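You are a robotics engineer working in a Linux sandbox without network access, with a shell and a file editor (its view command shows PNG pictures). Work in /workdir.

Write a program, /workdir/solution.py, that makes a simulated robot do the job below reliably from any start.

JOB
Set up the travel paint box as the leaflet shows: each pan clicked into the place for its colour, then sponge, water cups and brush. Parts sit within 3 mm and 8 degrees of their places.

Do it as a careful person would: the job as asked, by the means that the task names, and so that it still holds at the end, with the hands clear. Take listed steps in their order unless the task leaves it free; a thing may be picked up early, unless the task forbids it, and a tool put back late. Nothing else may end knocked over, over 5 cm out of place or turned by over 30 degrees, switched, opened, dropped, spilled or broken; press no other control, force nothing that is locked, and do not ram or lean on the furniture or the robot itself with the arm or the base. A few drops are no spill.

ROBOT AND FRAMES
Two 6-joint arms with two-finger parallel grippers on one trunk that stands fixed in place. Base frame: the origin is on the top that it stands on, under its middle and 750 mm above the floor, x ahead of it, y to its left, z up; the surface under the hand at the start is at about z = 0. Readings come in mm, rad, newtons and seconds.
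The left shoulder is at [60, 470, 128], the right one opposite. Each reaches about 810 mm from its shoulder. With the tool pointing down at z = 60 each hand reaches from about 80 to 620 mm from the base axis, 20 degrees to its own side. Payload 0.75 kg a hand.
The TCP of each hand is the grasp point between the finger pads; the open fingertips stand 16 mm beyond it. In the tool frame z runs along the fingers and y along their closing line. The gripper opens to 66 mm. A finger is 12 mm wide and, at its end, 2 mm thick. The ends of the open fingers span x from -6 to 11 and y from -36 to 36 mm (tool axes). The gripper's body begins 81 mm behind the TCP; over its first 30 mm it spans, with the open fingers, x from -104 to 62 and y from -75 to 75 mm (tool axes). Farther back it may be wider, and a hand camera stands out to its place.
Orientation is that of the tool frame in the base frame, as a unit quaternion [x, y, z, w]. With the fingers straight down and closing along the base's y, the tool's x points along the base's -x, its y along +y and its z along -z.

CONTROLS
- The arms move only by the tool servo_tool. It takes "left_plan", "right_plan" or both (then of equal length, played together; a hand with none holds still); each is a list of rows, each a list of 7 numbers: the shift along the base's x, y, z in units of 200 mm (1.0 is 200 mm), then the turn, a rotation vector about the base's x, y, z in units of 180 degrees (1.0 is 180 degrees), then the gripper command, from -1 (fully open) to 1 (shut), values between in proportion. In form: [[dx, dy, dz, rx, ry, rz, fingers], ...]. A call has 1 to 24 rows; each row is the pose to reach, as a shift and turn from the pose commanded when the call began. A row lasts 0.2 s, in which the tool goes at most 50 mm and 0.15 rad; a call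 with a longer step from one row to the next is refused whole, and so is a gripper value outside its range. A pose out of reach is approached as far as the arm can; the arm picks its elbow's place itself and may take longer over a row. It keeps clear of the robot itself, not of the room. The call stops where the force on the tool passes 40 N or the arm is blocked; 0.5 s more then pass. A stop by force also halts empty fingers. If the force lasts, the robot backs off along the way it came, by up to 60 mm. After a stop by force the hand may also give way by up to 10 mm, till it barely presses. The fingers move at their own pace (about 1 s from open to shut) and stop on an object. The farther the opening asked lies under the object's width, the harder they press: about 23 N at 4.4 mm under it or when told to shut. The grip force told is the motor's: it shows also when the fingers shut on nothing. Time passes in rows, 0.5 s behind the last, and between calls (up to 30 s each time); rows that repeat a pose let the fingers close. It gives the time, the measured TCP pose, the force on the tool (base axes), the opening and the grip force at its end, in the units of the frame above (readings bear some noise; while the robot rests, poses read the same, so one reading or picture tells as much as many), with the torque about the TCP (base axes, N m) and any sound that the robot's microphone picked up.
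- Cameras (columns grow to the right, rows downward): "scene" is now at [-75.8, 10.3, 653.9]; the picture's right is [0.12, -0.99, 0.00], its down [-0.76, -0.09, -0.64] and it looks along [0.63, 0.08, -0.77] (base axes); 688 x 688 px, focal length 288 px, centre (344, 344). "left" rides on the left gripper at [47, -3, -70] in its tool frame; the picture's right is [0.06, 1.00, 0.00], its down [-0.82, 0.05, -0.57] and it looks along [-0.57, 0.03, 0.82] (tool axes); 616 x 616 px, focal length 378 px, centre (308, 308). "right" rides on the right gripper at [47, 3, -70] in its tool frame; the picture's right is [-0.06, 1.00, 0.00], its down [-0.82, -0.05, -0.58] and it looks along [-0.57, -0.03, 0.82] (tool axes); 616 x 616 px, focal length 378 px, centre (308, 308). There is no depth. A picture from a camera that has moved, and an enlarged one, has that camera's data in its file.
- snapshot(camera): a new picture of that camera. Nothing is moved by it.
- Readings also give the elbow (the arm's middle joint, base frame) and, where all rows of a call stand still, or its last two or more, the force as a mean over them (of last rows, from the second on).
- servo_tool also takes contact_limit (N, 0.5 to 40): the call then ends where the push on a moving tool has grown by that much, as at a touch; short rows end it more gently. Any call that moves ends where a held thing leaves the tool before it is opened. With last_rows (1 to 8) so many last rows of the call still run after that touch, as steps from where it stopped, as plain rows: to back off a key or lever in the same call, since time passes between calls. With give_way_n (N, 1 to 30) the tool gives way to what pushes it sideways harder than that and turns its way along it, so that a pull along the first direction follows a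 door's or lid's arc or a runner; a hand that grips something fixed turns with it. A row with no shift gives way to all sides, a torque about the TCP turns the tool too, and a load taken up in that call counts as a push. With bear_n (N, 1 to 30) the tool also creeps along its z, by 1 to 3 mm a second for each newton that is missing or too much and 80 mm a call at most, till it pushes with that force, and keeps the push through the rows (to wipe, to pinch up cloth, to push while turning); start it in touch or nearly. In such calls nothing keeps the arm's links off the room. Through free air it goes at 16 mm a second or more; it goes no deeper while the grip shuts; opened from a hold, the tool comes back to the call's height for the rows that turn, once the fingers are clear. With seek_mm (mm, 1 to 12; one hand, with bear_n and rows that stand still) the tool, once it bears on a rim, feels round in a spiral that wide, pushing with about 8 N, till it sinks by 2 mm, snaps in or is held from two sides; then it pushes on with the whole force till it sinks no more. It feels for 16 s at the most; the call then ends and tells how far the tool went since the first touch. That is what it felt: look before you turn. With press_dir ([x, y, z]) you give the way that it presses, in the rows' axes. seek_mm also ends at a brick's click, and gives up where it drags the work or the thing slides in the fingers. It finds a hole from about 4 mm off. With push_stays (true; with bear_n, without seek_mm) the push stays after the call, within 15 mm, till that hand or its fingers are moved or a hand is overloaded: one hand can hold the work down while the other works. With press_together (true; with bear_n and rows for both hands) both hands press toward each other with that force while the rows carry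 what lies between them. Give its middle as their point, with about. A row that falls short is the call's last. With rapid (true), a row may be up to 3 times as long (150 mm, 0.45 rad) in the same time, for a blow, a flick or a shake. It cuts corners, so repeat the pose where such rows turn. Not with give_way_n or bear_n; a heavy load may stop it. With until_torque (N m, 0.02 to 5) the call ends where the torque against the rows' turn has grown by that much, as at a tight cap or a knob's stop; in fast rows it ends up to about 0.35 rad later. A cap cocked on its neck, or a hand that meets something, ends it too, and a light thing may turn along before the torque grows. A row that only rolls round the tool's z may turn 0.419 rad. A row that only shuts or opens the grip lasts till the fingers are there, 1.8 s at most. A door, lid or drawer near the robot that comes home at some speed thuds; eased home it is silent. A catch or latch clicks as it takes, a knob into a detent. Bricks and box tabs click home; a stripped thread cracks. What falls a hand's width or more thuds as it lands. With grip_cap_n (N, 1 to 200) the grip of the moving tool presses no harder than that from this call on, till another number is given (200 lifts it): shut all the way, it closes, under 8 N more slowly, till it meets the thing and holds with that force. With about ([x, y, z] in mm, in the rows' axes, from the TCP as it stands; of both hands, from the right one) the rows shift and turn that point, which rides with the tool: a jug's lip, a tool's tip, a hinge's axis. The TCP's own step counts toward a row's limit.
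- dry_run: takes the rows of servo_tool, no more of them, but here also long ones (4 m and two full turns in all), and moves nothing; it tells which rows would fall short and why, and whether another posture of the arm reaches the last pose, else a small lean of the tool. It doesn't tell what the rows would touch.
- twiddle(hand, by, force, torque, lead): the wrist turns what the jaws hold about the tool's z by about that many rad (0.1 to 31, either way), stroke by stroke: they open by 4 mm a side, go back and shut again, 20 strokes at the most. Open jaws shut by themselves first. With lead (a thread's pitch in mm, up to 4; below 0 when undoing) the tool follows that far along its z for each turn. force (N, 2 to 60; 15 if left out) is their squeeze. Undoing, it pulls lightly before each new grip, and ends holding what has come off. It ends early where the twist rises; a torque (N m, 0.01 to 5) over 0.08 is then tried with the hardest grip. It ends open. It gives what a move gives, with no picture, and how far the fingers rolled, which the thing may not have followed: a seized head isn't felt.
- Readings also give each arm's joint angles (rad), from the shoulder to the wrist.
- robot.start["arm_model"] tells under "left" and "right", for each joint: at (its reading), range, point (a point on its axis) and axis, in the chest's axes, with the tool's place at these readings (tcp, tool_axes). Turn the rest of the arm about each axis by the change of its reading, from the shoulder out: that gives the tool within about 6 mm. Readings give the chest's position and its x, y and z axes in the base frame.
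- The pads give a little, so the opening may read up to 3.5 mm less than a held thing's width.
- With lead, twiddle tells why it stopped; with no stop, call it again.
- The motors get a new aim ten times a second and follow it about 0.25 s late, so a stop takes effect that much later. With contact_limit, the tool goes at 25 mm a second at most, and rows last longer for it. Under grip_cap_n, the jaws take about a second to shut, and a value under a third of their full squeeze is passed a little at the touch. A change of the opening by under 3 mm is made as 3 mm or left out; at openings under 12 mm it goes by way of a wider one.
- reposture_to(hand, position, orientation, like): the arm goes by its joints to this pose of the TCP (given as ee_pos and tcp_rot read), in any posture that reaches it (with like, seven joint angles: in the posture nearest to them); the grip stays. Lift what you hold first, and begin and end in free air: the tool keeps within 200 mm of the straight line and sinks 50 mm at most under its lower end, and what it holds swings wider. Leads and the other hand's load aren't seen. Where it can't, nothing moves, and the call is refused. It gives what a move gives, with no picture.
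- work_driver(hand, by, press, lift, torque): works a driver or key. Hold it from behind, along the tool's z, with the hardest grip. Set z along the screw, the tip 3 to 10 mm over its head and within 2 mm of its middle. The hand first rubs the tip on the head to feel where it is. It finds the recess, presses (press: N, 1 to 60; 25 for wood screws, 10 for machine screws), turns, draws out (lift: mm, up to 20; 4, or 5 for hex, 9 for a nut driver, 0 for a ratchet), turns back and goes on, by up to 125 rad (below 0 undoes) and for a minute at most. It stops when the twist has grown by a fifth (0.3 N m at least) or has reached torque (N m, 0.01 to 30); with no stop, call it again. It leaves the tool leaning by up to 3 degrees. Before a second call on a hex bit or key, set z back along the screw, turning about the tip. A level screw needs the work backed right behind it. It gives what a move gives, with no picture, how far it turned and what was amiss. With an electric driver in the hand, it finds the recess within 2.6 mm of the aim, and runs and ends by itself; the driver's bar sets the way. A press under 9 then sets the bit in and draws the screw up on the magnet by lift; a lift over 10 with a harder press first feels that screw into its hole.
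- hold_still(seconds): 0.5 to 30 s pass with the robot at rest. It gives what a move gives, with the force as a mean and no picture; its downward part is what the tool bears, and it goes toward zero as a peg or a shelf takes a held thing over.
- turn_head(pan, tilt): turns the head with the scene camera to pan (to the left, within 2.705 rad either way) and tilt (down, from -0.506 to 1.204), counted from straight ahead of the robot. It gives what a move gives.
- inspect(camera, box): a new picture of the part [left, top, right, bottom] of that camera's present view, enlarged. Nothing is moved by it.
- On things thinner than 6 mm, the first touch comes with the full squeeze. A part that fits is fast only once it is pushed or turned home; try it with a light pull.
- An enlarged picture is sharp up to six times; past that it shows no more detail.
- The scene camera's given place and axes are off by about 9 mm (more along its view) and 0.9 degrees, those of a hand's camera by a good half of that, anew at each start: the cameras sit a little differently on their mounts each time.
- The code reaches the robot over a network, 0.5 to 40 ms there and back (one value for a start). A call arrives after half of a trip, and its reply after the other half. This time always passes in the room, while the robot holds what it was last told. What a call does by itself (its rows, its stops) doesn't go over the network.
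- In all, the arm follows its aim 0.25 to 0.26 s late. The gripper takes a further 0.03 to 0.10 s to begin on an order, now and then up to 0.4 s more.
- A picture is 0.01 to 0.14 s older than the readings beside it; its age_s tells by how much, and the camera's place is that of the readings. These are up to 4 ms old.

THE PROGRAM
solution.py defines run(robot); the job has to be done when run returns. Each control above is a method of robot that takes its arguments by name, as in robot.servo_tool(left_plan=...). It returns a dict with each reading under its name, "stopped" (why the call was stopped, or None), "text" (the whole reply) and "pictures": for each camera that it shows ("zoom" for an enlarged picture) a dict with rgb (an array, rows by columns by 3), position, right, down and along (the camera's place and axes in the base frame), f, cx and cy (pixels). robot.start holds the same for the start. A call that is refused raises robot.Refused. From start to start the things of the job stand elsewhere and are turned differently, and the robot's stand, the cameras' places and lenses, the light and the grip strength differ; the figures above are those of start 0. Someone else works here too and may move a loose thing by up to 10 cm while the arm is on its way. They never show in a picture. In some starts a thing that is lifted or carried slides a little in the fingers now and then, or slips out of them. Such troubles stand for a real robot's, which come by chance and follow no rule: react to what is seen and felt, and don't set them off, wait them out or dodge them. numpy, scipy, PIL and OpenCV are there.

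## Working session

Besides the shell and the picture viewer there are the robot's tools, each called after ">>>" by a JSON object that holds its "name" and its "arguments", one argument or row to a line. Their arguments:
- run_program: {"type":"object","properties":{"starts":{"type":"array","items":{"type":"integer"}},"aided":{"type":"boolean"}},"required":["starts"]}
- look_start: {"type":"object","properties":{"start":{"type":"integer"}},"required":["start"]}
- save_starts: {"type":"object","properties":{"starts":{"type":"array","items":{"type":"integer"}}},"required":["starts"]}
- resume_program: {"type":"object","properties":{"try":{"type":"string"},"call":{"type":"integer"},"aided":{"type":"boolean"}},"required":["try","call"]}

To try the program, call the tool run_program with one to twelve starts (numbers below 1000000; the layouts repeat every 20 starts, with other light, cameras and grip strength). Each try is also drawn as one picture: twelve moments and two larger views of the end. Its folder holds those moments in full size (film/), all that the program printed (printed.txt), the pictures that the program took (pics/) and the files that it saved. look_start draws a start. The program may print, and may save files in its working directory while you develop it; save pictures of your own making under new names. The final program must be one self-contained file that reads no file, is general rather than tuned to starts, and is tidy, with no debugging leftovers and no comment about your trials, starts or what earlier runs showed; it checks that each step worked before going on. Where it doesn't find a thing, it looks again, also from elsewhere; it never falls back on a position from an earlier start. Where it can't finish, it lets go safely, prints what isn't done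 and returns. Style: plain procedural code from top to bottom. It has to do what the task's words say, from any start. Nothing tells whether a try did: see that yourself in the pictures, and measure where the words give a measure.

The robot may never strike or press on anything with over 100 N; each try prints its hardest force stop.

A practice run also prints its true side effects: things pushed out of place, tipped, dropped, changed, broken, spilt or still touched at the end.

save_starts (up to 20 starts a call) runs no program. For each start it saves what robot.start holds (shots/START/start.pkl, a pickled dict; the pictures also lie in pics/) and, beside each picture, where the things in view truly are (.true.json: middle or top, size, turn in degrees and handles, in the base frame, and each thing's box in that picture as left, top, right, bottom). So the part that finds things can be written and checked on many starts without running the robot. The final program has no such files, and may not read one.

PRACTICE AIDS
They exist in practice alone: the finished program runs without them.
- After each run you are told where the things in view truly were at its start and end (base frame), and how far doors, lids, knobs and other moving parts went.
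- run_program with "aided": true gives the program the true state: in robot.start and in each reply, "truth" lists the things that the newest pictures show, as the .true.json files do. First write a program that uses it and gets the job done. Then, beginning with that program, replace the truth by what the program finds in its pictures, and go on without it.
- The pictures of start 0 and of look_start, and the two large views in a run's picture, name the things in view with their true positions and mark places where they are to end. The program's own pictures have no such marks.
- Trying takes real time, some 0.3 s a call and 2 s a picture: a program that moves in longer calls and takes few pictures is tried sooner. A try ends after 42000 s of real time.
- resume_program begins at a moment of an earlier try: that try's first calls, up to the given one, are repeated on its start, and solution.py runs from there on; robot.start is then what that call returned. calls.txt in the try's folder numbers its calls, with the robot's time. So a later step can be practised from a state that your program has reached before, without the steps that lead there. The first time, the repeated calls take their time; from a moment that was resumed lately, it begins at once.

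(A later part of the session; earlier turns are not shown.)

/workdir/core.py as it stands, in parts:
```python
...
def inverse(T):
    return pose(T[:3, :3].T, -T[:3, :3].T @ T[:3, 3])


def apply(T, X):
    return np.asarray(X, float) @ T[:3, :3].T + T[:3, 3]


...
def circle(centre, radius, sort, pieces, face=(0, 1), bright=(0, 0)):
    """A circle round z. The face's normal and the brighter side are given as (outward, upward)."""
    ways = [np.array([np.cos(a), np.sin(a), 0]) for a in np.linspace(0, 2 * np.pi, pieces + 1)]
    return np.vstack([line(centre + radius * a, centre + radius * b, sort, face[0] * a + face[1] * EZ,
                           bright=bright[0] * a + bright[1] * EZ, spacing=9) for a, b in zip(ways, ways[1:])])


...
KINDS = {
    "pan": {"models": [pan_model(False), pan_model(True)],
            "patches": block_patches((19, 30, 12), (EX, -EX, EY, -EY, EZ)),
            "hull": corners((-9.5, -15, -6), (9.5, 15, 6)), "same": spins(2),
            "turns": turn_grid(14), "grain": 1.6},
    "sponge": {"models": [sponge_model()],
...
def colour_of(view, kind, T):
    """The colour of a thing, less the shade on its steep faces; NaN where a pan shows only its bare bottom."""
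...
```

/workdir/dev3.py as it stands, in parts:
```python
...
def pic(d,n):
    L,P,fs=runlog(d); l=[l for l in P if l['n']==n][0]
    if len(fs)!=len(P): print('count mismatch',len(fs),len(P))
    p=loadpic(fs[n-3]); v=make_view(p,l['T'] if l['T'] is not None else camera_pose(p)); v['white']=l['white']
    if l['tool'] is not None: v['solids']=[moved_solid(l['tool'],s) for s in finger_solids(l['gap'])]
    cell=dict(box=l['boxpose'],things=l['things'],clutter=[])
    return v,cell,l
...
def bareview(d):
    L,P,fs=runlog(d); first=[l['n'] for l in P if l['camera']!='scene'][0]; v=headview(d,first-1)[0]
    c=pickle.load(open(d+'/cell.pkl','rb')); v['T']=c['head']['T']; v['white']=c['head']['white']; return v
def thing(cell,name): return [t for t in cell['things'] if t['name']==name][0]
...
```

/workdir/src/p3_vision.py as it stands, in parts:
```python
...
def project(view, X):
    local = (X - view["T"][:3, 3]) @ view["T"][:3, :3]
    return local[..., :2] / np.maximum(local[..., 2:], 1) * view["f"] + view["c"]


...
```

```bash
cd /workdir && cat src/p6*.py src/p7*.py
```

```text
# ---------------------------------------------------------------- the kit and its surroundings

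ACROSS = turn(np.pi / 2 * EZ)
BOARD_LEVEL = 13.0
BOARD = ((-102, -311, -18), (400, 311, -5))
LEAFLET = solid([(226 + d + 152 * t, y, -5 + 263 * t) for d in (0, 8) for y in (-213, 213) for t in (0, 1)])

# In the box's frame: board and leaflet; floor and lid; battens; walls; sponge and cup holders; brush rests.
KIT = [solid(corners(*BOARD)), LEAFLET] + [solid(corners((x0, y0, -5), (x1, y1, top))) for x0, x1, y0, y1, top in (
    (-61, 61, -120, 120, 0), (60, 188, -120, 120, 3),
    (-70, -62, -90, 90, 3), (-40, 40, 120, 129, 3), (-40, 40, -129, -120, 3),
    (-61.7, -59.3, -120, 120, 10), (59.3, 64, -120, 120, 10), (-61, 61, 117.7, 120, 10), (-61, 61, -120, -117.7, 10),
    (-41, 41, 84, 106, 3.3), (-47, 47, -113, -73, 2.6),
    (-8, 8, -5.1, 0.1, 7), (-8, 8, -59.8, -54.6, 7), (165, 183, -222, -213, 5.7), (165, 183, -277, -268, 5.7))]

# What the fingers must also keep out of: the prongs of the brush rests, and the sponge holder with a margin.
KEEP_OUT = [solid(corners((x0, y0, -5), (x1, y1, top))) for x0, x1, y0, y1, top in (
    (-8, 8, -5.1, 0.1, 12), (-8, 8, -59.8, -54.6, 12), (165, 183, -222, -213, 13), (165, 183, -277, -268, 13),
    (-41, 41, 84, 106, 5.3))]

# In the base frame: the mast, the arms' bases and the wall behind the table.
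ROBOT = [solid(prism(52, 0, 60)), solid(np.vstack([prism(35, 0, 90), prism(30, 500, 550) - (130, 0, 0)]))] + [
    solid(prism(radius, 0, top) + (60, y, 0)) for y in (470, -470) for radius, top in ((108, 22), (72, 78), (55, 170))]
WALL = solid(corners((690, -900, 0), (900, 900, 900)))

# The leaflet's steps: the back row, then the front row, each listed from right to left.
ROWS = (("purple", "pink", "red", "orange", "yellow", "white"), ("black", "grey", "brown", "green", "teal", "blue"))

# The kinds that are pressed home once they are in their places.
PRESSED_IN = ("pan", "sponge")

# Red, green and blue of each part, as shares of those of the box.
COLOURS = {"white": (1.22, 1.19, 1.11), "yellow": (1.16, 0.95, 0.13), "orange": (1.11, 0.55, 0.17),
           "red": (0.92, 0.22, 0.19), "pink": (1.16, 0.6, 0.76), "purple": (0.49, 0.3, 0.69),
           "blue": (0.22, 0.38, 0.83), "teal": (0.2, 0.67, 0.67), "green": (0.32, 0.65, 0.23),
           "brown": (0.52, 0.32, 0.22), "grey": (0.61, 0.63, 0.63), "black": (0.23, 0.23, 0.22),
           "sponge": (1.09, 0.92, 0.21), "back cup": (0.59, 0.83, 1.0), "front cup": (0.59, 0.83, 1.0),
           "brush": (0.53, 0.34, 0.29)}

# Of each kind: its edge models, its coloured patches, the corners of its hull, the turns that leave
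# it looking the same, the turns to try when seeking it and the grain (mm) of that search.
KINDS = {
    "pan": {"models": [pan_model(False), pan_model(True)],
            "patches": block_patches((19, 30, 12), (EX, -EX, EY, -EY, EZ)),
            "hull": corners((-9.5, -15, -6), (9.5, 15, 6)), "same": spins(2),
            "turns": turn_grid(14), "grain": 1.6},
    "sponge": {"models": [sponge_model()],
               "patches": block_patches((16, 76, 20), (EX, -EX, EY, -EY, EZ, -EZ)),
               "hull": corners((-8, -38, -10), (8, 38, 10)), "same": spins(2) + [R @ DOWN for R in spins(2)],
               "turns": np.array([R for R in turn_grid(18) if R[2, 2] > -0.1]), "grain": 2.6},
    "cup": {"models": [cup_model()],
            "patches": round_patches([(17, -7, 1, 0), (17, 0, 1, 0), (17, 7, 1, 0), (16.6, 14, 0, 1), (9, -14, 0, -1)]),
            "hull": prism(17.7, -14.3, 14.3), "same": spins(18),
            "turns": turn_grid(1, 10), "grain": 1.6},
    "brush": {"models": [brush_model()],
              "patches": round_patches([(4, z, 1, 0) for z in (-45, -20, 10)]),
              "hull": prism(4.4, -71, 71, 8), "same": spins(24),
              "turns": np.array([R @ turn(a * EY) for R in spins(120) for a in (1.42, 1.57, 1.72)]), "grain": 3.0},
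}
for shape in KINDS.values():
    shape["solid"] = solid(shape["hull"])
    outline = shape["models"][0][shape["models"][0][:, 15] == OUTLINE, :3]
    shape["skin"] = np.random.default_rng(0).permutation(outline)[:200]


def list_things():
    """The parts in the order of the leaflet, each with its place in the box's frame.

    Within a row, the pans beside the brush rests come first, while there is room to hold them by their sides."""
    places = [("pan", row[i], pose(ACROSS, (x, -53.2 + 23 * i, 3.0)))
              for row, x in zip(ROWS, (27.2, -27.2)) for i in (0, 2, 4, 1, 3, 5)]
    places += [("sponge", "sponge", pose(ACROSS, (0, 95, 7))),
               ("cup", "back cup", pose(p=(27.2, -93.35, 11.5))), ("cup", "front cup", pose(p=(-27.2, -93.35, 11.5))),
               ("brush", "brush", pose(turn(-np.pi / 2 * EX), (0, 3, 11.8)))]
    return [{"kind": kind, "name": name, "model": KINDS[kind]["models"][name == "white"], "place": place, "T": None,
             "seated": False, "pressed": kind not in PRESSED_IN, "done": False, "failed": [], "missed_at": [],
             "slack": 0.0}
            for kind, name, place in places]


def loose_things(cell, but=None):
    return [thing for thing in cell["things"] if not thing["done"] and thing is not but]


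def lying_about(cell, but=None):
    return [thing for thing in loose_things(cell, but) if thing["T"] is not None]


def place_of(cell, thing):
    return cell["box"] @ thing["place"]


def hull_of(thing, grow=0.0):
    return moved_solid(thing["T"], KINDS[thing["kind"]]["solid"] - (0, 0, 0, grow))


def supports(cell):
    """What a thing may lie on: the table first, then the board, the box and the leaflet."""
    return [np.array([[0, 0, 1.0, 0]])] + [moved_solid(cell["box"], planes) for planes in KIT]


def fixed_solids(cell):
    return supports(cell) + [moved_solid(cell["box"], planes) for planes in KEEP_OUT] + ROBOT + [WALL]


def other_solids(cell, thing=None, grow=0.0):
    return [hull_of(other, grow) for other in cell["things"] if other is not thing and other["T"] is not None]


def obstacles(cell, thing=None):
    return fixed_solids(cell) + other_solids(cell, thing) + cell["clutter"]


def solids_near(solids, X, reach):
    """The table, and those of the other solids that come within reach of the points X."""
    middle = X.mean(0)
    reach += np.linalg.norm(X - middle, axis=1).max()
    return solids[:1] + [planes for planes in solids[1:] if clearance(planes, middle) < reach]


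def least_clearance(solids, X):
    return np.min([clearance(planes, X).min(-1) for planes in solids], 0)


def on_board(cell, X, margin=0.0):
    local = apply(inverse(cell["box"]), X)[..., :2]
    return ((local > np.array(BOARD[0][:2]) + margin) & (local < np.array(BOARD[1][:2]) - margin)).all(-1)


def ground(cell, X):
    return np.where(on_board(cell, X), BOARD_LEVEL, 0.0)


def aligned(kind, T, like):
    """A round thing's pose, spun about its axis to be like another."""
    if kind not in ("cup", "brush"):
        return T
    x = unit(np.cross(like[:3, 1], T[:3, 2]))
    return pose(np.c_[x, np.cross(T[:3, 2], x), T[:3, 2]], T[:3, 3])


def squared(kind, T):
    """A round thing's pose, spun about its axis so that its x axis is level."""
    x = np.cross(EZ, T[:3, 2])
    if kind not in ("cup", "brush") or np.linalg.norm(x) < 0.1:
        return T
    return pose(np.c_[unit(x), np.cross(T[:3, 2], unit(x)), T[:3, 2]], T[:3, 3])


# ---------------------------------------------------------------- finding the parts

FREE = (10, 10, 10, 0.4, 0.4, 0.4)
RESTING = (10, 10, 1.0, 0.015, 0.015, 0.4)


def merit(fit):
    return (fit[1] - 0.4) * fit[2]


def fit_kind(view, kind, T, reaches, spread):
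    """The best fit from T on. A pan is also tried as the white one and the other way up.

    The brush is also tried a little to either side, as the gloss on its handle may pass for its outline."""
    model, *white = KINDS[kind]["models"]
    fit, retries = fit_model(view, model, T, reaches, spread=spread), []
    if kind == "pan":
        retries = [(white[0], T), (model, fit[0] @ pose(DOWN)), (white[0], T @ pose(DOWN))]
    elif kind == "brush":
        aside = unit(np.cross(T[:3, 2], view["T"][:3, 3] - T[:3, 3]))
        retries = [(model, shifted(fit[0], d * aside)) for d in (1.8, -1.8)]
    return max([fit] + [fit_model(view, *retry, reaches[-3:], spread=spread) for retry in retries], key=merit)


def levelled(kind, T):
    """T turned by the least angle that lets such a thing lie flat."""
    up = T[2, :3]
    ways = np.array([EZ, unit(up * (1, 1, 0))]) if kind in ("cup", "brush") else np.eye(3)
    way = ways[np.argmax(np.abs(ways @ up))]
    way = T[:3, :3] @ way * np.sign(way @ up)
    return pose(turn(unit(np.cross(way, EZ)) * np.arccos(min(way[2], 1))) @ T[:3, :3], T[:3, 3])


def come_to_rest(solids, view, kind, T):
    """T moved along the line of sight to where the thing touches what lies under it."""
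    way = T[:3, 3] - view["T"][:3, 3]
    doubt = 0.025 * np.linalg.norm(way)
    steps = np.arange(-40, 40, 0.7)
    X = apply(T, KINDS[kind]["skin"]) + steps[:, None, None] * unit(way)
    solids = solids_near(solids, X[len(X) // 2], 42)
    gap, lower = least_clearance(solids, X), least_clearance(solids, X - 2 * EZ)
    misfit = np.minimum(gap, 0) ** 2 + np.maximum(lower + 2, 0) ** 2 + (steps / doubt) ** 2
    return shifted(T, unit(way) * steps[np.argmin(misfit)])


def seek_kind(view, solids, kind, centre, radius, guesses=()):
    """The best pose of such a thing within radius of centre, as seen, and how well it fits.

    Lying flat is likelier than leaning, the more so where there is nothing to lean on."""
    model, turns, grain = KINDS[kind]["models"][0], KINDS[kind]["turns"], KINDS[kind]["grain"]
    reaches = grain * np.array([2, 1.2, 0.7, 0.4])
    flat = turns[np.abs(turns[:, 2]).max(1) > 0.995]
    leaning = [fit_model(view, model, T, reaches[:3], spread=FREE)
               for T in propose(view, model, turns, centre, radius, grain, 8) + list(guesses)]
    leaning = [fit_kind(view, kind, fit[0], reaches[1:], FREE) for fit in sorted(leaning, key=merit)[-3:]]
    fits = []
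    for T in propose(view, model, flat, centre, radius, grain, 4) + [fit[0] for fit in leaning] + list(guesses):
        T = come_to_rest(solids, view, kind, levelled(kind, T))
        fits.append(fit_kind(view, kind, T, reaches, RESTING))
    for T, share, length in leaning:
        X = apply(come_to_rest(solids, view, kind, T), KINDS[kind]["skin"])
        propped = least_clearance(solids, X[X[:, 2] > X[:, 2].min() + 4]) < 3
        fits.append((T, share, length * (0.85 if propped else 0.5)))
    return max(fits, key=merit)


def white_of(cell, views):
    """The colour in which these views show the bare inside of the box's lid."""
    X = apply(cell["box"], [(x, y, -2) for x in range(80, 180, 12) for y in range(-105, -64, 8)])
    return np.median(np.vstack([sample(view["rgb"], project(view, X))[in_sight(view, X)] for view in views]), 0)


def colour_of(view, kind, T):
    """The colour of a thing, less the shade on its steep faces; NaN where a pan shows only its bare bottom."""
    patches = KINDS[kind]["patches"]
    X, normals = apply(T, patches[:, :3]), patches[:, 3:] @ T[:3, :3].T
    to_eye = (unit(view["T"][:3, 3] - X) * normals).sum(1)
    if to_eye.max() < 0.3:
        return np.full(3, np.nan)
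    shown = np.clip(to_eye - 0.2, 1e-6, 1) * (1.1 + normals[:, 2]) ** 2 * (in_sight(view, X) + 1e-6)
    rgb = sample(view["rgb"], project(view, X)) / (0.62 + 0.38 * np.clip(normals[:, 2:], 0, 1))
    order = np.argsort(rgb, 0)
    middle = np.argmax(np.cumsum(shown[order], 0) > shown.sum() / 2, 0)
    return np.take_along_axis(rgb, order, 0)[middle, range(3)] / view["white"]


def colour_misfit(rgb, name, glare_cost=1.0):
    """How far colours are from that of the named part; some shade or glare counts little."""
    shade, glare = (a.ravel() for a in np.meshgrid(np.arange(-0.6, 0.31, 0.1), (0, 0.1, 0.2, 0.3)))
    looks = np.log(np.outer(np.exp(shade), COLOURS[name]) + glare[:, None] + 0.06)
    misfits = np.linalg.norm(np.log(rgb[..., None, :] + 0.06) - looks, axis=-1)
    return np.nan_to_num((misfits + 0.4 * np.abs(shade) + glare_cost * glare).min(-1), nan=0.3)


def has_colour(view, thing, T):
    """Whether what lies at T has about the thing's colour, and not rather that of another pan."""
    rgb = colour_of(view, thing["kind"], T)
    names = [name for row in ROWS for name in row] if thing["kind"] == "pan" else [thing["name"]]
    misfits = {name: colour_misfit(rgb, name, glare_cost=0.4) for name in names}
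    return misfits[thing["name"]] < min(0.8, 0.2 + min(misfits.values()))


def busy_spots(view):
    """Where the view has edges in more than one direction: the places, and how much so, busiest first."""
    shrink = min(1.0, 1.15 * view["T"][2, 3] / view["f"])
    small = cv2.resize(view["rgb"], None, fx=shrink, fy=shrink, interpolation=cv2.INTER_AREA)
    small = cv2.GaussianBlur(np.log(small + 20), (0, 0), 0.8)
    gx, gy = cv2.Sobel(small, cv2.CV_32F, 1, 0), cv2.Sobel(small, cv2.CV_32F, 0, 1)
    power = (gx ** 2 + gy ** 2).sum(2)
    xx, xy, yy = (cv2.GaussianBlur((a * b).sum(2) / (power + 0.4), (0, 0), 7)
                  for a, b in ((gx, gx), (gx, gy), (gy, gy)))
    busy = (xx + yy) / 2 - np.hypot((xx - yy) / 2, xy)
    rows, columns = np.nonzero((busy == cv2.dilate(busy, np.ones((15, 15)))) & (busy > 0.07))
    order = np.argsort(-busy[rows, columns])
    return on_level(view, (np.c_[columns, rows][order] + 0.5) / shrink - 0.5, 20.0), busy[rows, columns][order]


def over_box(cell, X):
    local = apply(inverse(cell["box"]), X)
    return (np.abs(local[..., 0] - 62) < 136) & (np.abs(local[..., 1]) < 132)


def open_spots(cell, view):
    """The busy spots of a view at which a part could lie, and how busy they are."""
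    spots, busy = busy_spots(view)
    is_open = (least_clearance(ROBOT, spots[:, None]) > 8) & in_sight(view, spots + 12 * EZ)
    is_open &= (spots[:, 0] > 20) & (spots[:, 0] < 660) & (np.abs(spots[:, 1] - cell["box"][1, 3]) < 470)
    is_open &= ~over_box(cell, spots) | ("bare" in cell)
    return spots[is_open], busy[is_open]


def sight_things(cell, view, wanted, spots):
    """All at these spots that isn't known and looks like one of the wanted things, the best fit first."""
    solids = supports(cell) + [hull_of(thing) for thing in cell["things"] if thing["done"]]
    known = [hull_of(thing, 5) for thing in cell["things"] if thing["T"] is not None]
    looks = {(thing["kind"], thing["name"]) for thing in wanted}
    looks |= {("pan", "white") for thing in wanted if thing["kind"] == "pan"}
    sightings, around = [], np.array([(x, y, 0) for x in range(-14, 15, 4) for y in range(-14, 15, 4)])
    for spot in spots:
        if any(hides(planes, view["T"][:3, 3], spot[None] - 15 * EZ)[0] for planes in known):
            continue
        nearby = sample(view["rgb"], project(view, spot + around)) / view["white"]
        for kind in sorted({kind for kind, name in looks if np.sort(colour_misfit(nearby, name))[2] < 0.22}):
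            T, share, length = seek_kind(view, solids, kind, spot, np.abs(KINDS[kind]["hull"]).max() + 5)
            T = come_to_rest(solids, view, kind, T)
            colour = colour_of(view, kind, T)
            misfit = min(colour_misfit(colour, thing["name"]) for thing in wanted if thing["kind"] == kind)
            is_box = over_box(cell, T[:3, 3]) and not (
                "bare" in cell and np.abs(colour - colour_of(cell["bare"], kind, T)).max() > 0.12)
            score = merit((T, share, length))
            if share > 0.55 and score > 35 and misfit < 0.7 and not is_box:
                sightings.append({"kind": kind, "T": squared(kind, T), "colour": colour, "merit": score})
                if score > 60:
                    known.append(hull_of(sightings[-1], 3))
    kept = []
    for sighting in sorted(sightings, key=lambda sighting: -sighting["merit"]):
        core = apply(sighting["T"], 0.5 * KINDS[sighting["kind"]]["skin"])
        if all(clearance(planes, core).min() > 0 for planes in other_solids(cell) + [hull_of(other) for other in kept]):
            kept.append(sighting)
    return kept


def doubt_of(thing, sighting):
    """How unlikely it is that the sighting is this thing; the more so where it has been sought in vain."""
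    if sighting["kind"] != thing["kind"]:
        return 9.0
    in_vain = sum(np.linalg.norm(spot - sighting["T"][:3, 3]) < 25 for spot in thing["missed_at"])
    return colour_misfit(sighting["colour"], thing["name"]) + 6 / (sighting["merit"] - 20) + 0.12 * in_vain ** 2


def identify(cell, view, spots):
    """Gives a pose to each thing that lacks one and that the view shows at one of the spots."""
    wanted = [thing for thing in cell["things"] if thing["T"] is None]
    sightings = sight_things(cell, view, wanted, spots)
    doubts = [[doubt_of(thing, sighting) for sighting in sightings] + [0.6] * len(wanted) for thing in wanted]
    for i, j in zip(*linear_sum_assignment(np.reshape(doubts, (len(wanted), len(sightings) + len(wanted))))):
        if j < len(sightings):
            wanted[i]["T"] = sightings[j]["T"]


def notice_others(cell, view, thing, centre):
    """Renews the poses of other parts that have come to lie near centre since they were last seen."""
    others, spots = loose_things(cell, thing), open_spots(cell, view)[0]
    is_close = np.linalg.norm((spots - centre)[:, :2], axis=1) < np.abs(KINDS[thing["kind"]]["hull"]).max() + 45
    for sighting in sight_things(cell, view, others, spots[is_close & ~over_box(cell, spots)]):
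        was_far = np.array([other["T"] is not None and not is_near(other["T"], sighting["T"], 120) for other in others])
        if sighting["merit"] > 60 and not over_box(cell, sighting["T"][:3, 3]):
            others[np.argmin([doubt_of(other, sighting) for other in others] + 0.4 * was_far)]["T"] = sighting["T"]
```

```bash
cd /workdir && cat devhook.py dev3.py sub.py; ls runs/046_start603; ls runs/046_start603/pics | sed -n 55,75p
```

```text
# ================================================================ DEV ONLY
import pickle, time, traceback
LOG=[]; _f=open('trace.txt','w'); _t0=time.time(); NPIC=[2]
np.set_printoptions(linewidth=200,suppress=True,precision=1)
def D(A,B): return difference(A,B)*[1,1,1,57.3,57.3,57.3]
def tr(*a): print(*a,file=_f,flush=True)
_send=send
def send(cell, control, **arguments):
    reply=_send(cell,control,**arguments)
    if reply is None: tr('      !! REFUSED',control); return reply
    if control in ('snapshot','inspect','dry_run'):
        if reply.get('heard'): tr('      !! heard in',control,reply.get('heard'))
        return reply
    if reply['time']>2300: raise RuntimeError('dev abort')
    d={k:v for k,v in reply.items() if k!='pictures'}; d.update(control=control,args=arguments,aim={h:cell[h]['aim'].copy() for h in SIDE}); LOG.append(d)
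    if 'out of reach' in reply['text']: tr('      !! call',len(LOG),[x for x in reply['text'].split('\n') if 'out of reach' in x])
    if reply.get('stopped') or reply.get('heard'): tr('      !! call',len(LOG),'t=%.0f'%reply['time'],'stopped',reply.get('stopped'),'heard',reply.get('heard'))
    return reply
_take_picture=take_picture
def take_picture(cell,camera,box=None):
    p=_take_picture(cell,camera,box); NPIC[0]+=1
    LOG.append(dict(control='picture',camera=camera,box=box,age=p.get('age_s'),n=NPIC[0],
        T=cell.get('head',{}).get('T') if camera=='scene' else true_pose(cell,camera)@mount(cell,camera),tool=None if camera=='scene' else true_pose(cell,camera),
        gap=None if camera=='scene' else cell['reply'][camera+'_finger_gap'],boxpose=cell.get('box'),things=[dict(t) for t in cell['things']],mount=None if camera=='scene' else mount(cell,camera),white=cell.get('head' if camera=='scene' else camera,{}).get('white')))
    return p
def wrap(name,after):
    f=globals()[name]
    def g(*a,**k):
        before={id(x):dict(x) for x in a if isinstance(x,dict)}; t=time.process_time(); before['n']=len(FITS)
        r=f(*a,**k); after(r,before,time.process_time()-t,*a,**k); return r
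    globals()[name]=g
tl=lambda T:np.degrees(np.arccos(np.clip(-T[2,2],-1,1)))
LAST={}
def _fm(r,b,t,*a,**k): LAST['fit']=r
def _keep(key):
    def f(r,b,t,*a,**k): LAST[key]=r
    return f
_fit_model=fit_model
FITS=[]
def fit_model(*a,**k):
    r=_fit_model(*a,**k); FITS.append(r); return r
wrap('seek_kind',_keep('seek')); wrap('has_colour',lambda r,b,t,v,th,T:LAST.update(col=colour_misfit(colour_of(v,th['kind'],T),th['name']))); LAST['col']=-1; wrap('is_allowed',lambda r,b,t,cell,h,T:r or tr('        not allowed',T[:3,3],T[:3,0]*10))
wrap('calibrate',lambda r,b,t,cell,h:tr('calibrate',h,r,len(cell['sightings']),cell[h]['errors']*np.r_[[57]*6,[1000]*6,1,1,1,57,57,57],'box',D(cell['box'],pose()),'white',cell[h]['white'],'cpu %.0f'%t))
wrap('identify',lambda r,b,t,cell,v,s:tr('identify pic',NPIC[0],'missing',[x['name'] for x in cell['things'] if x['T'] is None],'cpu %.0f'%t))
wrap('note_clutter',lambda r,b,t,cell,v:tr('  clutter',len(cell['clutter']),[(x['name'],x['T'][:3,3].round().tolist(),round(180-tl(x['T']))) for x in cell['things'] if x['T'] is not None and not x['done']]))
def _look(r,b,t,cell,h,th):
    T0=b[id(th)]['T']
    tr('    look pic',NPIC[0],th['name'],'SEATED' if th['seated'] else ('NOT THERE' if not r else 'moved %s at %s tilt %.0f'%(D(th['T'],T0),th['T'][:3,3],180-tl(th['T'])))+' share %.2f len %.0f col %.2f'%(*LAST['seek'][1:],LAST['col']))
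wrap('look_at',_look)
def _seated(r,b,t,cell,v,box,th):
    P=box@th['place']; T,share,L=max(FITS[b['n']:],key=lambda f:merit(f)-np.linalg.norm(difference(f[0],P)))
    tr('      seated?',th['name'],r is not None and lies_true(th["kind"],r,P),D(aligned(th['kind'],T,P),P),'share %.2f len %.0f col %.2f'%(share,L,colour_misfit(colour_of(v,th['kind'],T),th['name'])))
wrap('see_placed',_seated)
wrap('see_box',lambda r,b,t,cell,v:tr('      box',None if r is None else D(r,b[id(cell)]['box']),'share %.2f len %.0f'%FITS[-1][1:]))
wrap('see_held',lambda r,b,t,cell,v,th,m:(LOG[-1].update(held=r,move=dict(m)),tr('    held pic',NPIC[0],None if r is None else D(r,m['meant']),'share %.2f len %.0f'%max(FITS[b['n']:],key=merit)[1:],'gap',gap_of(cell,m['hand']))))
wrap('plan_ways',lambda r,b,t,cell,th,aside:tr(' plan',th['name'],'aside' if aside else '','cpu %.0f'%t,'call',len(LOG),'t=%.0f'%cell['reply']['time']))
wrap('pick_up',lambda m,b,t,cell,th,ways,mv:tr('  PICK',th['name'],'FAILED' if m is None else '%s w%d o%d tilt %.0f>%.0f %s gap %.1f'%(m['hand'],m['width'],m['opening'],tl(m['tool']),tl(m['goal']@inverse(m['held'])),'final' if m['final'] else m['goal'][:3,3],gap_of(cell,m['hand']))))
wrap('move_to',lambda r,b,t,cell,h,P,pace:tr('        move',r,D(true_pose(cell,h),P[-1]),'F',np.array(cell['reply'][h+'_wrist_force']),'z %.0f'%P[-1][2,3]))
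wrap('travel',lambda r,b,t,cell,h,G,*a:tr('        travel',h,r,D(true_pose(cell,h),G)))
wrap('set_gap',lambda r,b,t,cell,h,g,**k:tr('        gap',g,'->',gap_of(cell,h),cell['reply'][h+'_finger_force']))
wrap('push_down',lambda r,b,t,cell,h,q,F:tr('        push',F,r,'F',np.array(cell['reply'][h+'_wrist_force']),D(read_pose(cell,h),forward(h,q)[0])))
wrap('click_in',lambda r,b,t,cell,th:tr('  CLICK',th['name'],r))
wrap('other_spot',lambda r,b,t,*a:tr('  SPOT_FOR',None if r is None else r[:3,3]))
_notice=notice_others
def notice_others(cell,view,thing,centre):
    old=[t['T'] for t in cell['things']]; t0=time.process_time(); keep=dict(LAST); _notice(cell,view,thing,centre); LAST.update(keep)
    for t,T in zip(cell['things'],old):
        if t['T'] is not T: tr('      NOTICED pic',NPIC[0],t['name'],t['T'][:3,3],'was',None if T is None else T[:3,3])
wrap('lower',lambda r,b,t,cell,th,m:r or tr('  LOWER refused',th['name']))
wrap('check_box',lambda r,b,t,cell:tr('== CHECK clicks',cell['clicks'],'loose',len(loose_things(cell))))
wrap('install',lambda r,b,t,cell,th:tr('== INSTALL',th['name'],th['done'],'cpu %.0f real %.0f'%(t,time.time()-_t0)))
wrap('get_ready',lambda r,b,t,cell:(LAST.update(cell=cell),tr('ready',r,'cpu %.0f real %.0f'%(t,time.time()-_t0))))
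_run=run
def run(robot):
    try: _run(robot)
    except Exception: tr(traceback.format_exc()); print(traceback.format_exc()[-600:])
    pickle.dump(LOG,open('log.pkl','wb'))
    if 'cell' in LAST: pickle.dump({k:v for k,v in LAST['cell'].items() if k not in('robot','reply','bare')},open('cell.pkl','wb'))
    print('calls',len(LOG),'real %.0f cpu %.0f'%(time.time()-_t0,time.process_time()))
wrap('stopping_height',lambda r,b,t,*a:tr('      stop at',r))
_let_go=let_go
def let_go(cell,hand,opening):
    n=len(LOG); a=cell['reply']; _let_go(cell,hand,opening); R=[a]+[l for l in LOG[n:] if l['control']=='servo_tool']
    tr('      LETGO',' | '.join('dz %.1f F %.1f gap %.1f ff %.1f'%(r[hand+'_ee_pos'][2]-a[hand+'_ee_pos'][2],r[hand+'_wrist_force'][2],r[hand+'_finger_gap'],r[hand+'_finger_force']) for r in R[:-1]))
wrap('pat_down',lambda r,b,t,cell,th:tr('  PAT',th['name'],r))
wrap('plan_drag',lambda r,b,t,cell,th:tr('  plan_drag',th['name'],None if r is None else (r[0],r[1][:3,3],'tilt %.0f'%tl(r[1]),r[2]),'cpu %.0f'%t))
wrap('drag_clear',lambda r,b,t,cell,th:tr('  DRAG',th['name'],r))
from dev2 import *
np.set_printoptions(linewidth=200,suppress=True,precision=2)
_c={}
def runlog(d):
    if d not in _c:
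        L=pickle.load(open(d+'/log.pkl','rb')); fs=sorted(glob.glob(d+'/pics/*.png'),key=lambda f:(int(os.path.basename(f).split('_')[0]),f))
        fs=[f for f in fs[3:]]; P=[l for l in L if l['control']=='picture']
        _c[d]=(L,P,fs)
    return _c[d]
def pic(d,n):
    L,P,fs=runlog(d); l=[l for l in P if l['n']==n][0]
    if len(fs)!=len(P): print('count mismatch',len(fs),len(P))
    p=loadpic(fs[n-3]); v=make_view(p,l['T'] if l['T'] is not None else camera_pose(p)); v['white']=l['white']
    if l['tool'] is not None: v['solids']=[moved_solid(l['tool'],s) for s in finger_solids(l['gap'])]
    cell=dict(box=l['boxpose'],things=l['things'],clutter=[])
    return v,cell,l
def headview(d,last):
    L,P,fs=runlog(d); by={l['n']:l for l in P}; ns=[last]
    while ns[0]-1 in by and by[ns[0]-1]['camera']=='scene' and by[ns[0]-1]['box'] is not None and tuple(by[ns[0]-1]['box'][1::-1])<tuple(by[ns[0]]['box'][1::-1]): ns.insert(0,ns[0]-1)
    v,cell,l=pic(d,ns[0]); ys=sorted({by[n]['box'][1] for n in ns})
    v['rgb']=np.vstack([np.hstack([pic(d,n)[0]['rgb'] for n in ns if by[n]['box'][1]==y]) for y in ys])
    return v,pic(d,last)[1],ns
def bareview(d):
    L,P,fs=runlog(d); first=[l['n'] for l in P if l['camera']!='scene'][0]; v=headview(d,first-1)[0]
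    c=pickle.load(open(d+'/cell.pkl','rb')); v['T']=c['head']['T']; v['white']=c['head']['white']; return v
def thing(cell,name): return [t for t in cell['things'] if t['name']==name][0]
def D(A,B): return difference(A,B)*[1,1,1,57.3,57.3,57.3]
if __name__=='__main__':
    import sys
    d=glob.glob('runs/'+sys.argv[1]+'*')[0]
    show([np.uint8(pic(d,int(n))[0]['rgb']) for n in sys.argv[2:]],3,None if len(sys.argv)<6 else 500)
def sub(fn,a,b):
    fn=[f for f in __import__('glob').glob('/workdir/src/'+fn+'*')][0] if len(fn)==2 else fn
    s=open(fn).read(); assert s.count(a)==1,(fn,a,s.count(a)); open(fn,'w').write(s.replace(a,b))
def subdef(fn,name,new):
    import re
    fn=[f for f in __import__('glob').glob('/workdir/src/'+fn+'*')][0] if len(fn)==2 else fn
    s=open(fn).read(); m=re.search(r'^def '+name+r'\(.*?(?=^\S|\Z)',s,re.S|re.M); assert m,(fn,name)
    old=m.group(0); tail=old[len(old.rstrip('\n')):]
    open(fn,'w').write(s.replace(old,new.strip('\n')+tail if new.strip() else ''))
calls.txt
cell.pkl
film
film.png
log.pkl
pics
printed.txt
solution.py
trace.txt
069_right.json
069_right.png
071_right.json
071_right.png
074_right.json
074_right.png
076_right.json
076_right.png
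079_right.json
079_right.png
084_left.json
084_left.png
087_left.json
087_left.png
095_left.json
095_left.png
100_left.json
100_left.png
104_left.json
104_left.png
112_left.json
```

```bash
cd /workdir && export OMP_NUM_THREADS=1 OPENBLAS_NUM_THREADS=1 && cat > t_w.py <<'E'
from dev3 import *
d='runs/046_start603'
for n in (31,32,33,46,47):
    v,cell,l=pic(d,n)
    t=thing(cell,'white'); print(n,l['camera'],None if t['T'] is None else (t['T'][:3,3],t['T'][2,:3], apply(inverse(cell['box']),t['T'][:3,3])))
v,cell,l=pic(d,32); c2=pic(d,33)[1]; T=thing(c2,'white')['T']
im=np.uint8(v['rgb']).copy()
for u in project(v,apply(T,KINDS['pan']['skin'])): cv2.circle(im,tuple(int(x) for x in u),1,(255,0,0),-1)
b=bareview(d)
print(colour_of(v,'pan',T),colour_of(b,'pan',T))
im2=np.uint8(b['rgb']).copy()
for u in project(b,apply(T,KINDS['pan']['skin'])): cv2.circle(im2,tuple(int(x) for x in u),1,(255,0,0),-1)
u=project(b,np.array([[548,-150,6.]]))[0]; print(u,im2.shape); cv2.circle(im2,tuple(int(x) for x in u),40,(255,0,0),2)
cv2.imwrite('/tmp/a.png',im[...,::-1]); cv2.imwrite('/tmp/b.png',cv2.resize(im2,None,fx=0.7,fy=0.7,interpolation=cv2.INTER_AREA)[...,::-1])
E
timeout 300 python t_w.py
```

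```text
31 right None
32 left None
33 left (array([313.3 ,  89.65,  30.68]), array([0.01, 0.  , 1.  ]), array([20.49, -2.97, 12.68]))
46 left (array([313.3 ,  89.65,  30.68]), array([0.01, 0.  , 1.  ]), array([21.16, -4.29, 12.68]))
47 left (array([313.3 ,  89.65,  30.68]), array([0.01, 0.  , 1.  ]), array([21.16, -4.29, 12.68]))
[0.75 0.75 0.76] [0.88 0.87 0.88]
[2015.21  281.53] (1376, 3440, 3)
```

View /tmp/a.png

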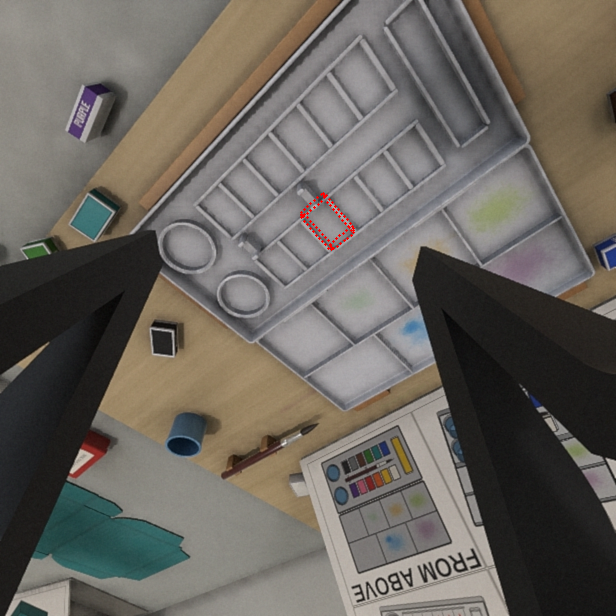

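View /tmp/b.png

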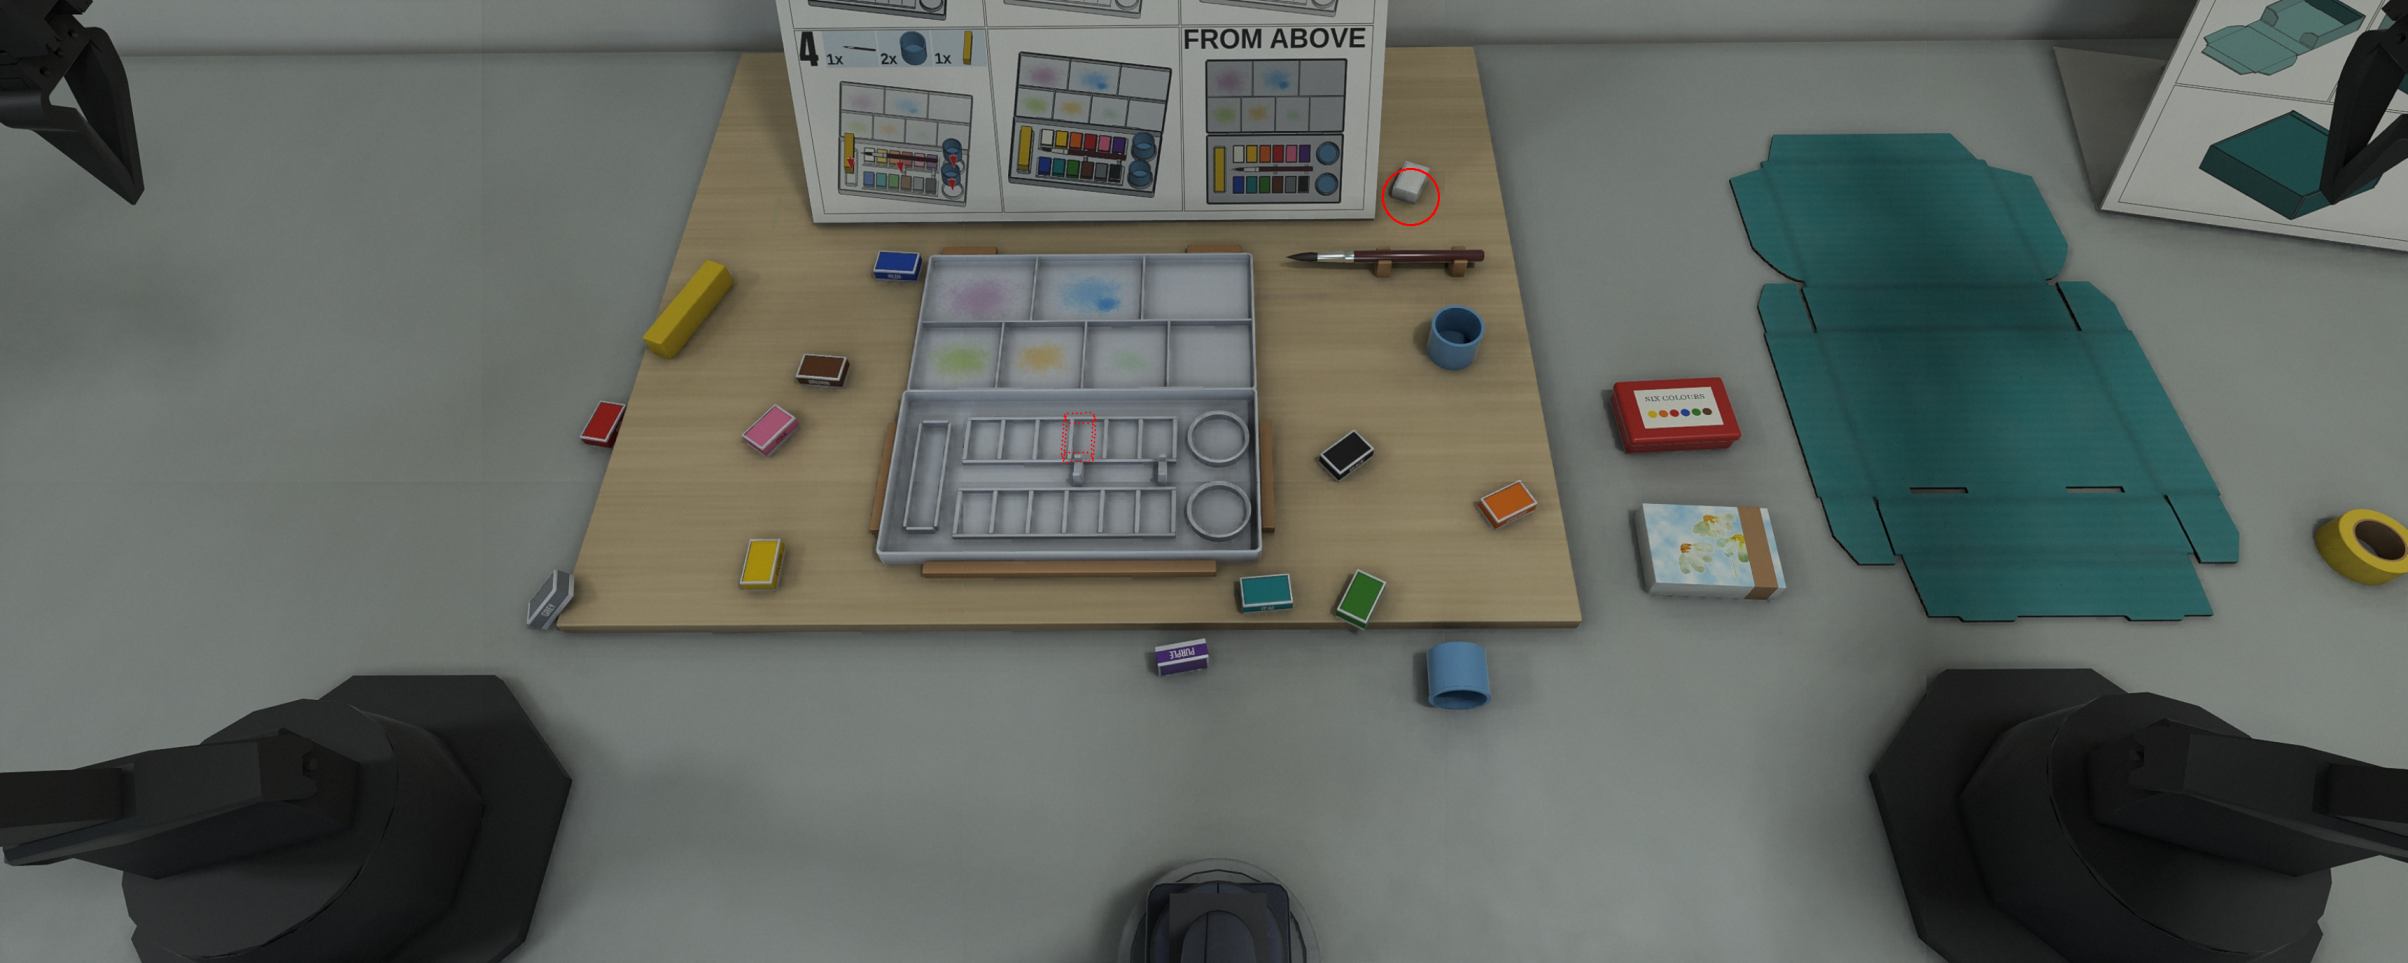

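```bash
cd /workdir && cat src/p8*.py
```

```text
# ---------------------------------------------------------------- planning grasps and ways

STEP_COST = 6.0
LOOK_HEIGHT = 35.0


def grasp_family(closing, width, points, depth=0.0, angles=range(0, 360, 10)):
    """Grasps that close along an axis of a thing, from all round it: tool pose, width, opening and cost.

    The fingertips lie by depth beyond one of the points; the first point is the best."""
    start = EY if closing[2] else EZ
    rows = []
    for angle in np.radians(angles):
        z = turn(angle * closing) @ start
        R = np.c_[np.cross(closing, z), closing, z]
        for point in np.array(points, float):
            cost = (np.linalg.norm(point - points[0]) / np.abs(np.subtract(points, points[0])).max()) ** 2
            T = pose(R, point + depth * z - R @ TIP)
            rows += [(T, width, width + 13, cost), (T, width, width + 7, cost + 0.8)]
    return rows


GRASPS = {kind: dict(zip(("T", "width", "opening", "cost"), map(np.array, zip(*rows)))) for kind, rows in {
    "pan": grasp_family(EY, 30, [(x, 0, z) for z in (0.5, 3, -2.5) for x in (0, 3, -3, 5.8, -5.8)])
    + grasp_family(EX, 19, [(0, y, z) for z in (0.5, 3, -2.5) for y in (0, 8, -8)])
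    + [row for way in (EZ, -EZ) for row in grasp_family(way, 12, [(0, 0, 0), (5, 0, 0), (-5, 0, 0)])],
    "sponge": grasp_family(EX, 16, [(0, y, 0) for y in (0, 13, -13, 26, -26)], -1.5)
    + grasp_family(EZ, 20, [(0, y, 0) for y in (0, 13, -13, 26, -26)], -0.5),
    "cup": grasp_family(EX, 34, [(0, 0, 5), (0, 0, -1)], 3),
    "brush": grasp_family(EX, 8.5, [(0, 0, z) for z in (-32, -22, -42, 12)], 2.5, range(55, 126, 5)),
}.items()}

# The ways in which a thing may be laid down between two grasps.
RESTS = {"pan": [np.eye(3), turn(np.pi / 2 * EY)], "sponge": [np.eye(3), turn(np.pi / 2 * EX)],
         "cup": [np.eye(3), turn(np.pi / 2 * EX)], "brush": [turn(np.pi / 2 * EX)]}


def room_for(solids, tools, gaps):
    """How clear of the solids the hand is in each of these poses, beyond what its far parts need."""
    local = HAND[:, :3] + np.multiply.outer(np.broadcast_to(gaps, len(tools)) / 2, HAND[:, 3:] * EY)
    X = local @ tools[:, :3, :3].transpose(0, 2, 1) + tools[:, None, :3, 3]
    needed = np.interp(HAND[:, 2], (-240, -60, 0, 16), (15, 5, 1, 0))
    room = np.full(len(tools), np.inf)
    for part in (HAND[:, 2] > -10, (HAND[:, 2] <= -10) & (HAND[:, 2] > -55), HAND[:, 2] <= -55):
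        points = np.ascontiguousarray(X[:, part])
        span = corners(points.min((0, 1)) - 35, points.max((0, 1)) + 35)
        for planes in solids:
            if (span @ planes[:, :3].T + planes[:, 3]).min(0).max() < 0:
                room = np.minimum(room, (clearance(planes, points) - needed[part]).min(1))
    return room


def fold(q):
    """How far the arm is folded up; from about 3.1 on, the hand comes too near to the arm's own base."""
    return q[..., 2] + 0.5 * q[..., 4]


def is_allowed(cell, hand, tool):
    """Whether the robot lets the tool go to this pose; a dry run tells where the arm is tightly folded."""
    goal = angles_for(cell, hand, shifted(tool, -2 * EZ))
    if goal is None or fold(goal) < 2.8:
        return goal is not None
    rows = rows_for(cell[hand], [forward(hand, q)[0] for q in straight(hand, read_angles(cell, hand), goal, 150)])
    return f" {len(rows)} (" not in send(cell, "dry_run", **{hand + "_plan": rows})["text"]


def strain(cell, hand, tools):
    """What these tool poses cost the arm; infinite where it can't take them."""
    q = backward(hand, tools) - cell[hand]["errors"][:6]
    cost = (np.maximum(1.3 - q[:, 2], 0) / 0.35) ** 2 + (np.maximum(0.8 - q[:, 4], 0) / 0.3) ** 2
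    cost += (np.maximum(fold(q) - 2.95, 0) / 0.08) ** 2 + (q[:, 3] / 1.5) ** 2 + (q[:, 5] / 5) ** 2
    return np.where(((q > LOWEST + 0.1) & (q < HIGHEST - 0.1)).all(1), cost, np.inf)


def tool_costs(cell, tools, openings, solids, lean):
    """For each hand, what it costs to take these tool poses. A tool that leans by lean costs one."""
    tilt, roll = np.arccos(np.clip(-tools[:, 2, 2], -1, 1)), tools[:, 2, 1]
    raised = shifted(tools, 45 * EZ)
    costs = np.array([np.maximum(strain(cell, hand, tools), strain(cell, hand, raised)) for hand in SIDE])
    costs += np.where((tilt < 2.4 * lean) & (np.abs(roll) < 0.6), (tilt / lean) ** 2 + (roll / 0.3) ** 2, np.inf)
    fit = costs.min(0) < np.inf
    if fit.any():
        room = room_for(solids, tools[fit], np.broadcast_to(openings, len(tools))[fit])
        costs[:, fit] += np.where(room < -0.5, np.inf, (np.maximum(3 - room, 0) / 1.3) ** 2)
    return costs


def grasp_costs(cell, kind, T, solids, lean=0.5):
    """The cost for each hand, each pose that looks the same as T, and each grasp; and those poses."""
    grasps = GRASPS[kind]
    equals = T @ np.array([pose(R) for R in KINDS[kind]["same"]])
    tools = equals[:, None] @ grasps["T"]
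    e, g = np.nonzero((tools[..., 2, 2] < -0.3) & (np.abs(tools[..., 2, 1]) < 0.6))
    costs = np.full((2,) + tools.shape[:2], np.inf)
    costs[:, e, g] = tool_costs(cell, tools[e, g], grasps["opening"][g], solids, lean)
    return costs, equals


def free_spots(cell, thing):
    """Poses in which the thing can lie well apart from all else, on the table or on the board."""
    shape, poses = KINDS[thing["kind"]], []
    solids = obstacles(cell, thing)[2:]
    spots = [(-165, y) for y in range(-280, 281, 80)] + [(x, y) for x in (-40, 50) for y in (-250, -185, 185, 250)]
    for spot in apply(cell["box"], np.c_[spots, np.zeros(len(spots))]):
        for rest in RESTS[thing["kind"]]:
            alike = len([R for R in shape["same"] if np.allclose(rest @ R @ rest.T @ EZ, EZ)])
            for yaw in spins(8)[:max(1, 8 // alike)]:
                T = pose(yaw @ rest, (*spot[:2], ground(cell, spot) - (shape["hull"] @ rest[2]).min()))
                X = apply(T, shape["skin"])
                if least_clearance(solids, X) > 18 and np.ptp(ground(cell, X + 12 * unit(X - T[:3, 3]))) == 0:
                    poses.append(T)
    return poses


def plan_ways(cell, thing, aside):
    """For each hand and grasp: where to take the thing next, and the cost from there to its place.

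    The cheapest way may lead over free spots, to change hands or to turn the thing upright.
    With aside, any free spot will do."""
    kind, solids, gripping = thing["kind"], obstacles(cell, thing), GRASPS[thing["kind"]]["cost"]
    goals = [grasp_costs(cell, kind, place_of(cell, thing), solids, lean=0.25)]
    direct = grasp_costs(cell, kind, thing["T"], solids)[0].min(1) + goals[0][0].min(1) + gripping
    if aside or direct.min() > STEP_COST + 2:
        goals += [grasp_costs(cell, kind, T, solids) for T in free_spots(cell, thing)]
    tables = np.array([costs.min(1) for costs, _ in goals])
    poses = np.array([equals[costs.argmin(1)] for costs, equals in goals])
    values = np.r_[np.inf if aside else 0.0, np.full(len(goals) - 1, 0.0 if aside else np.inf)]
    for _ in range(3):
        onward = (tables + values[:, None, None]).min(0) + gripping
        values[1:] = np.minimum(values[1:], (tables[1:] + onward).min((1, 2)) + STEP_COST)
    totals = tables + values[:, None, None] + gripping
    best = totals.argmin(0)
    return {"cost": totals.min(0), "goal": np.take_along_axis(poses, best[None, ..., None, None], 0)[0],
            "final": best == 0}


def choose_move(cell, thing, ways, near=None):
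    """The best hand and grasp with which to begin one of these ways, or None.

    Grasps like those that have failed cost more, and so do those that are turned far from the pose near."""
    grasps, (table, *others) = GRASPS[thing["kind"]], obstacles(cell, thing)
    solids = [table] + [planes + (0, 0, 0, thing["slack"]) for planes in others]
    costs, equals = grasp_costs(cell, thing["kind"], thing["T"], solids)
    tools = equals[:, None] @ grasps["T"]

    def turned_from(T):
        return np.linalg.norm((tools - T)[..., :3, :3], axis=(2, 3))

    costs += ways["cost"][:, None] + sum(2.5 * (turned_from(T) < 0.3) for T in thing["failed"])
    if near is not None:
        costs += np.minimum(turned_from(near), 1.5)
    for _ in range(40):
        i, e, g = np.unravel_index(np.argmin(costs), costs.shape)
        if costs[i, e, g] == np.inf:
            break
        if is_allowed(cell, list(SIDE)[i], tools[e, g]):
            return {"hand": list(SIDE)[i], "tool": tools[e, g], "held": inverse(grasps["T"][g]),
                    "width": grasps["width"][g], "opening": grasps["opening"][g],
                    "goal": ways["goal"][i, g], "final": ways["final"][i, g]}
        costs[i][turned_from(tools[e, g]) < 0.05] = np.inf
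    return None


def above(tool, height):
    """The tool pose raised by height, square to its fingers' closing line so that they touch nothing."""
    return shifted(tool, height * unit(EZ - tool[2, 1] * tool[:3, 1]))


def raised_angles(cell, hand, T, height):
    """Angles for T raised to at least this height, drawn in towards the shoulder as far as that needs."""
    inward = unit(np.array([60, 470 * SIDE[hand], 0]) - T[:3, 3] * (1, 1, 0))
    tries = (angles_for(cell, hand, shifted(T, max(height - T[2, 3], 0) * EZ + d * inward)) for d in range(0, 99, 12))
    return next((q for q in tries if q is not None), None)


def travel(cell, hand, goal, thing=None, held=None):
    """Takes the tool, and the thing that it may hold, to the pose goal on a way that is clear."""
    solids = obstacles(cell, thing)
    gap, ways = max(gap_of(cell, hand), 33 * (1 - cell[hand]["grip"])), []
    start, end = read_angles(cell, hand), angles_for(cell, hand, goal)
    for height in (0, 85, 120, 170, 230):
        up, down = (raised_angles(cell, hand, T, height) for T in (true_pose(cell, hand), goal))
        if up is None or down is None or end is None:
            continue
        hub = angles_for(cell, hand, pose(DOWN, (280, 150 * SIDE[hand], max(height, 140))))
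        for stations in ([up, down], [up, np.r_[hub[:5], (up[5] + down[5]) / 2], down]):
            across = [q for a, b in zip(stations, stations[1:]) for q in straight(hand, a, b, 40)]
            tools = np.array([forward(hand, q + cell[hand]["errors"][:6])[0] for q in [up] + across])
            room = room_for(solids, tools, gap).min()
            if thing is not None:
                skin = apply(held, KINDS[thing["kind"]]["skin"])
                room = min(room, least_clearance(solids, np.vstack([apply(T, skin) for T in tools])))
            path = straight(hand, start, up, 22) + [up] + across + [down] + straight(hand, down, end, 22)
            ways.append((min(room, 20) - 0.05 * len(path), path))
    return bool(ways) and follow(cell, hand, max(ways, key=lambda way: way[0])[1])
```

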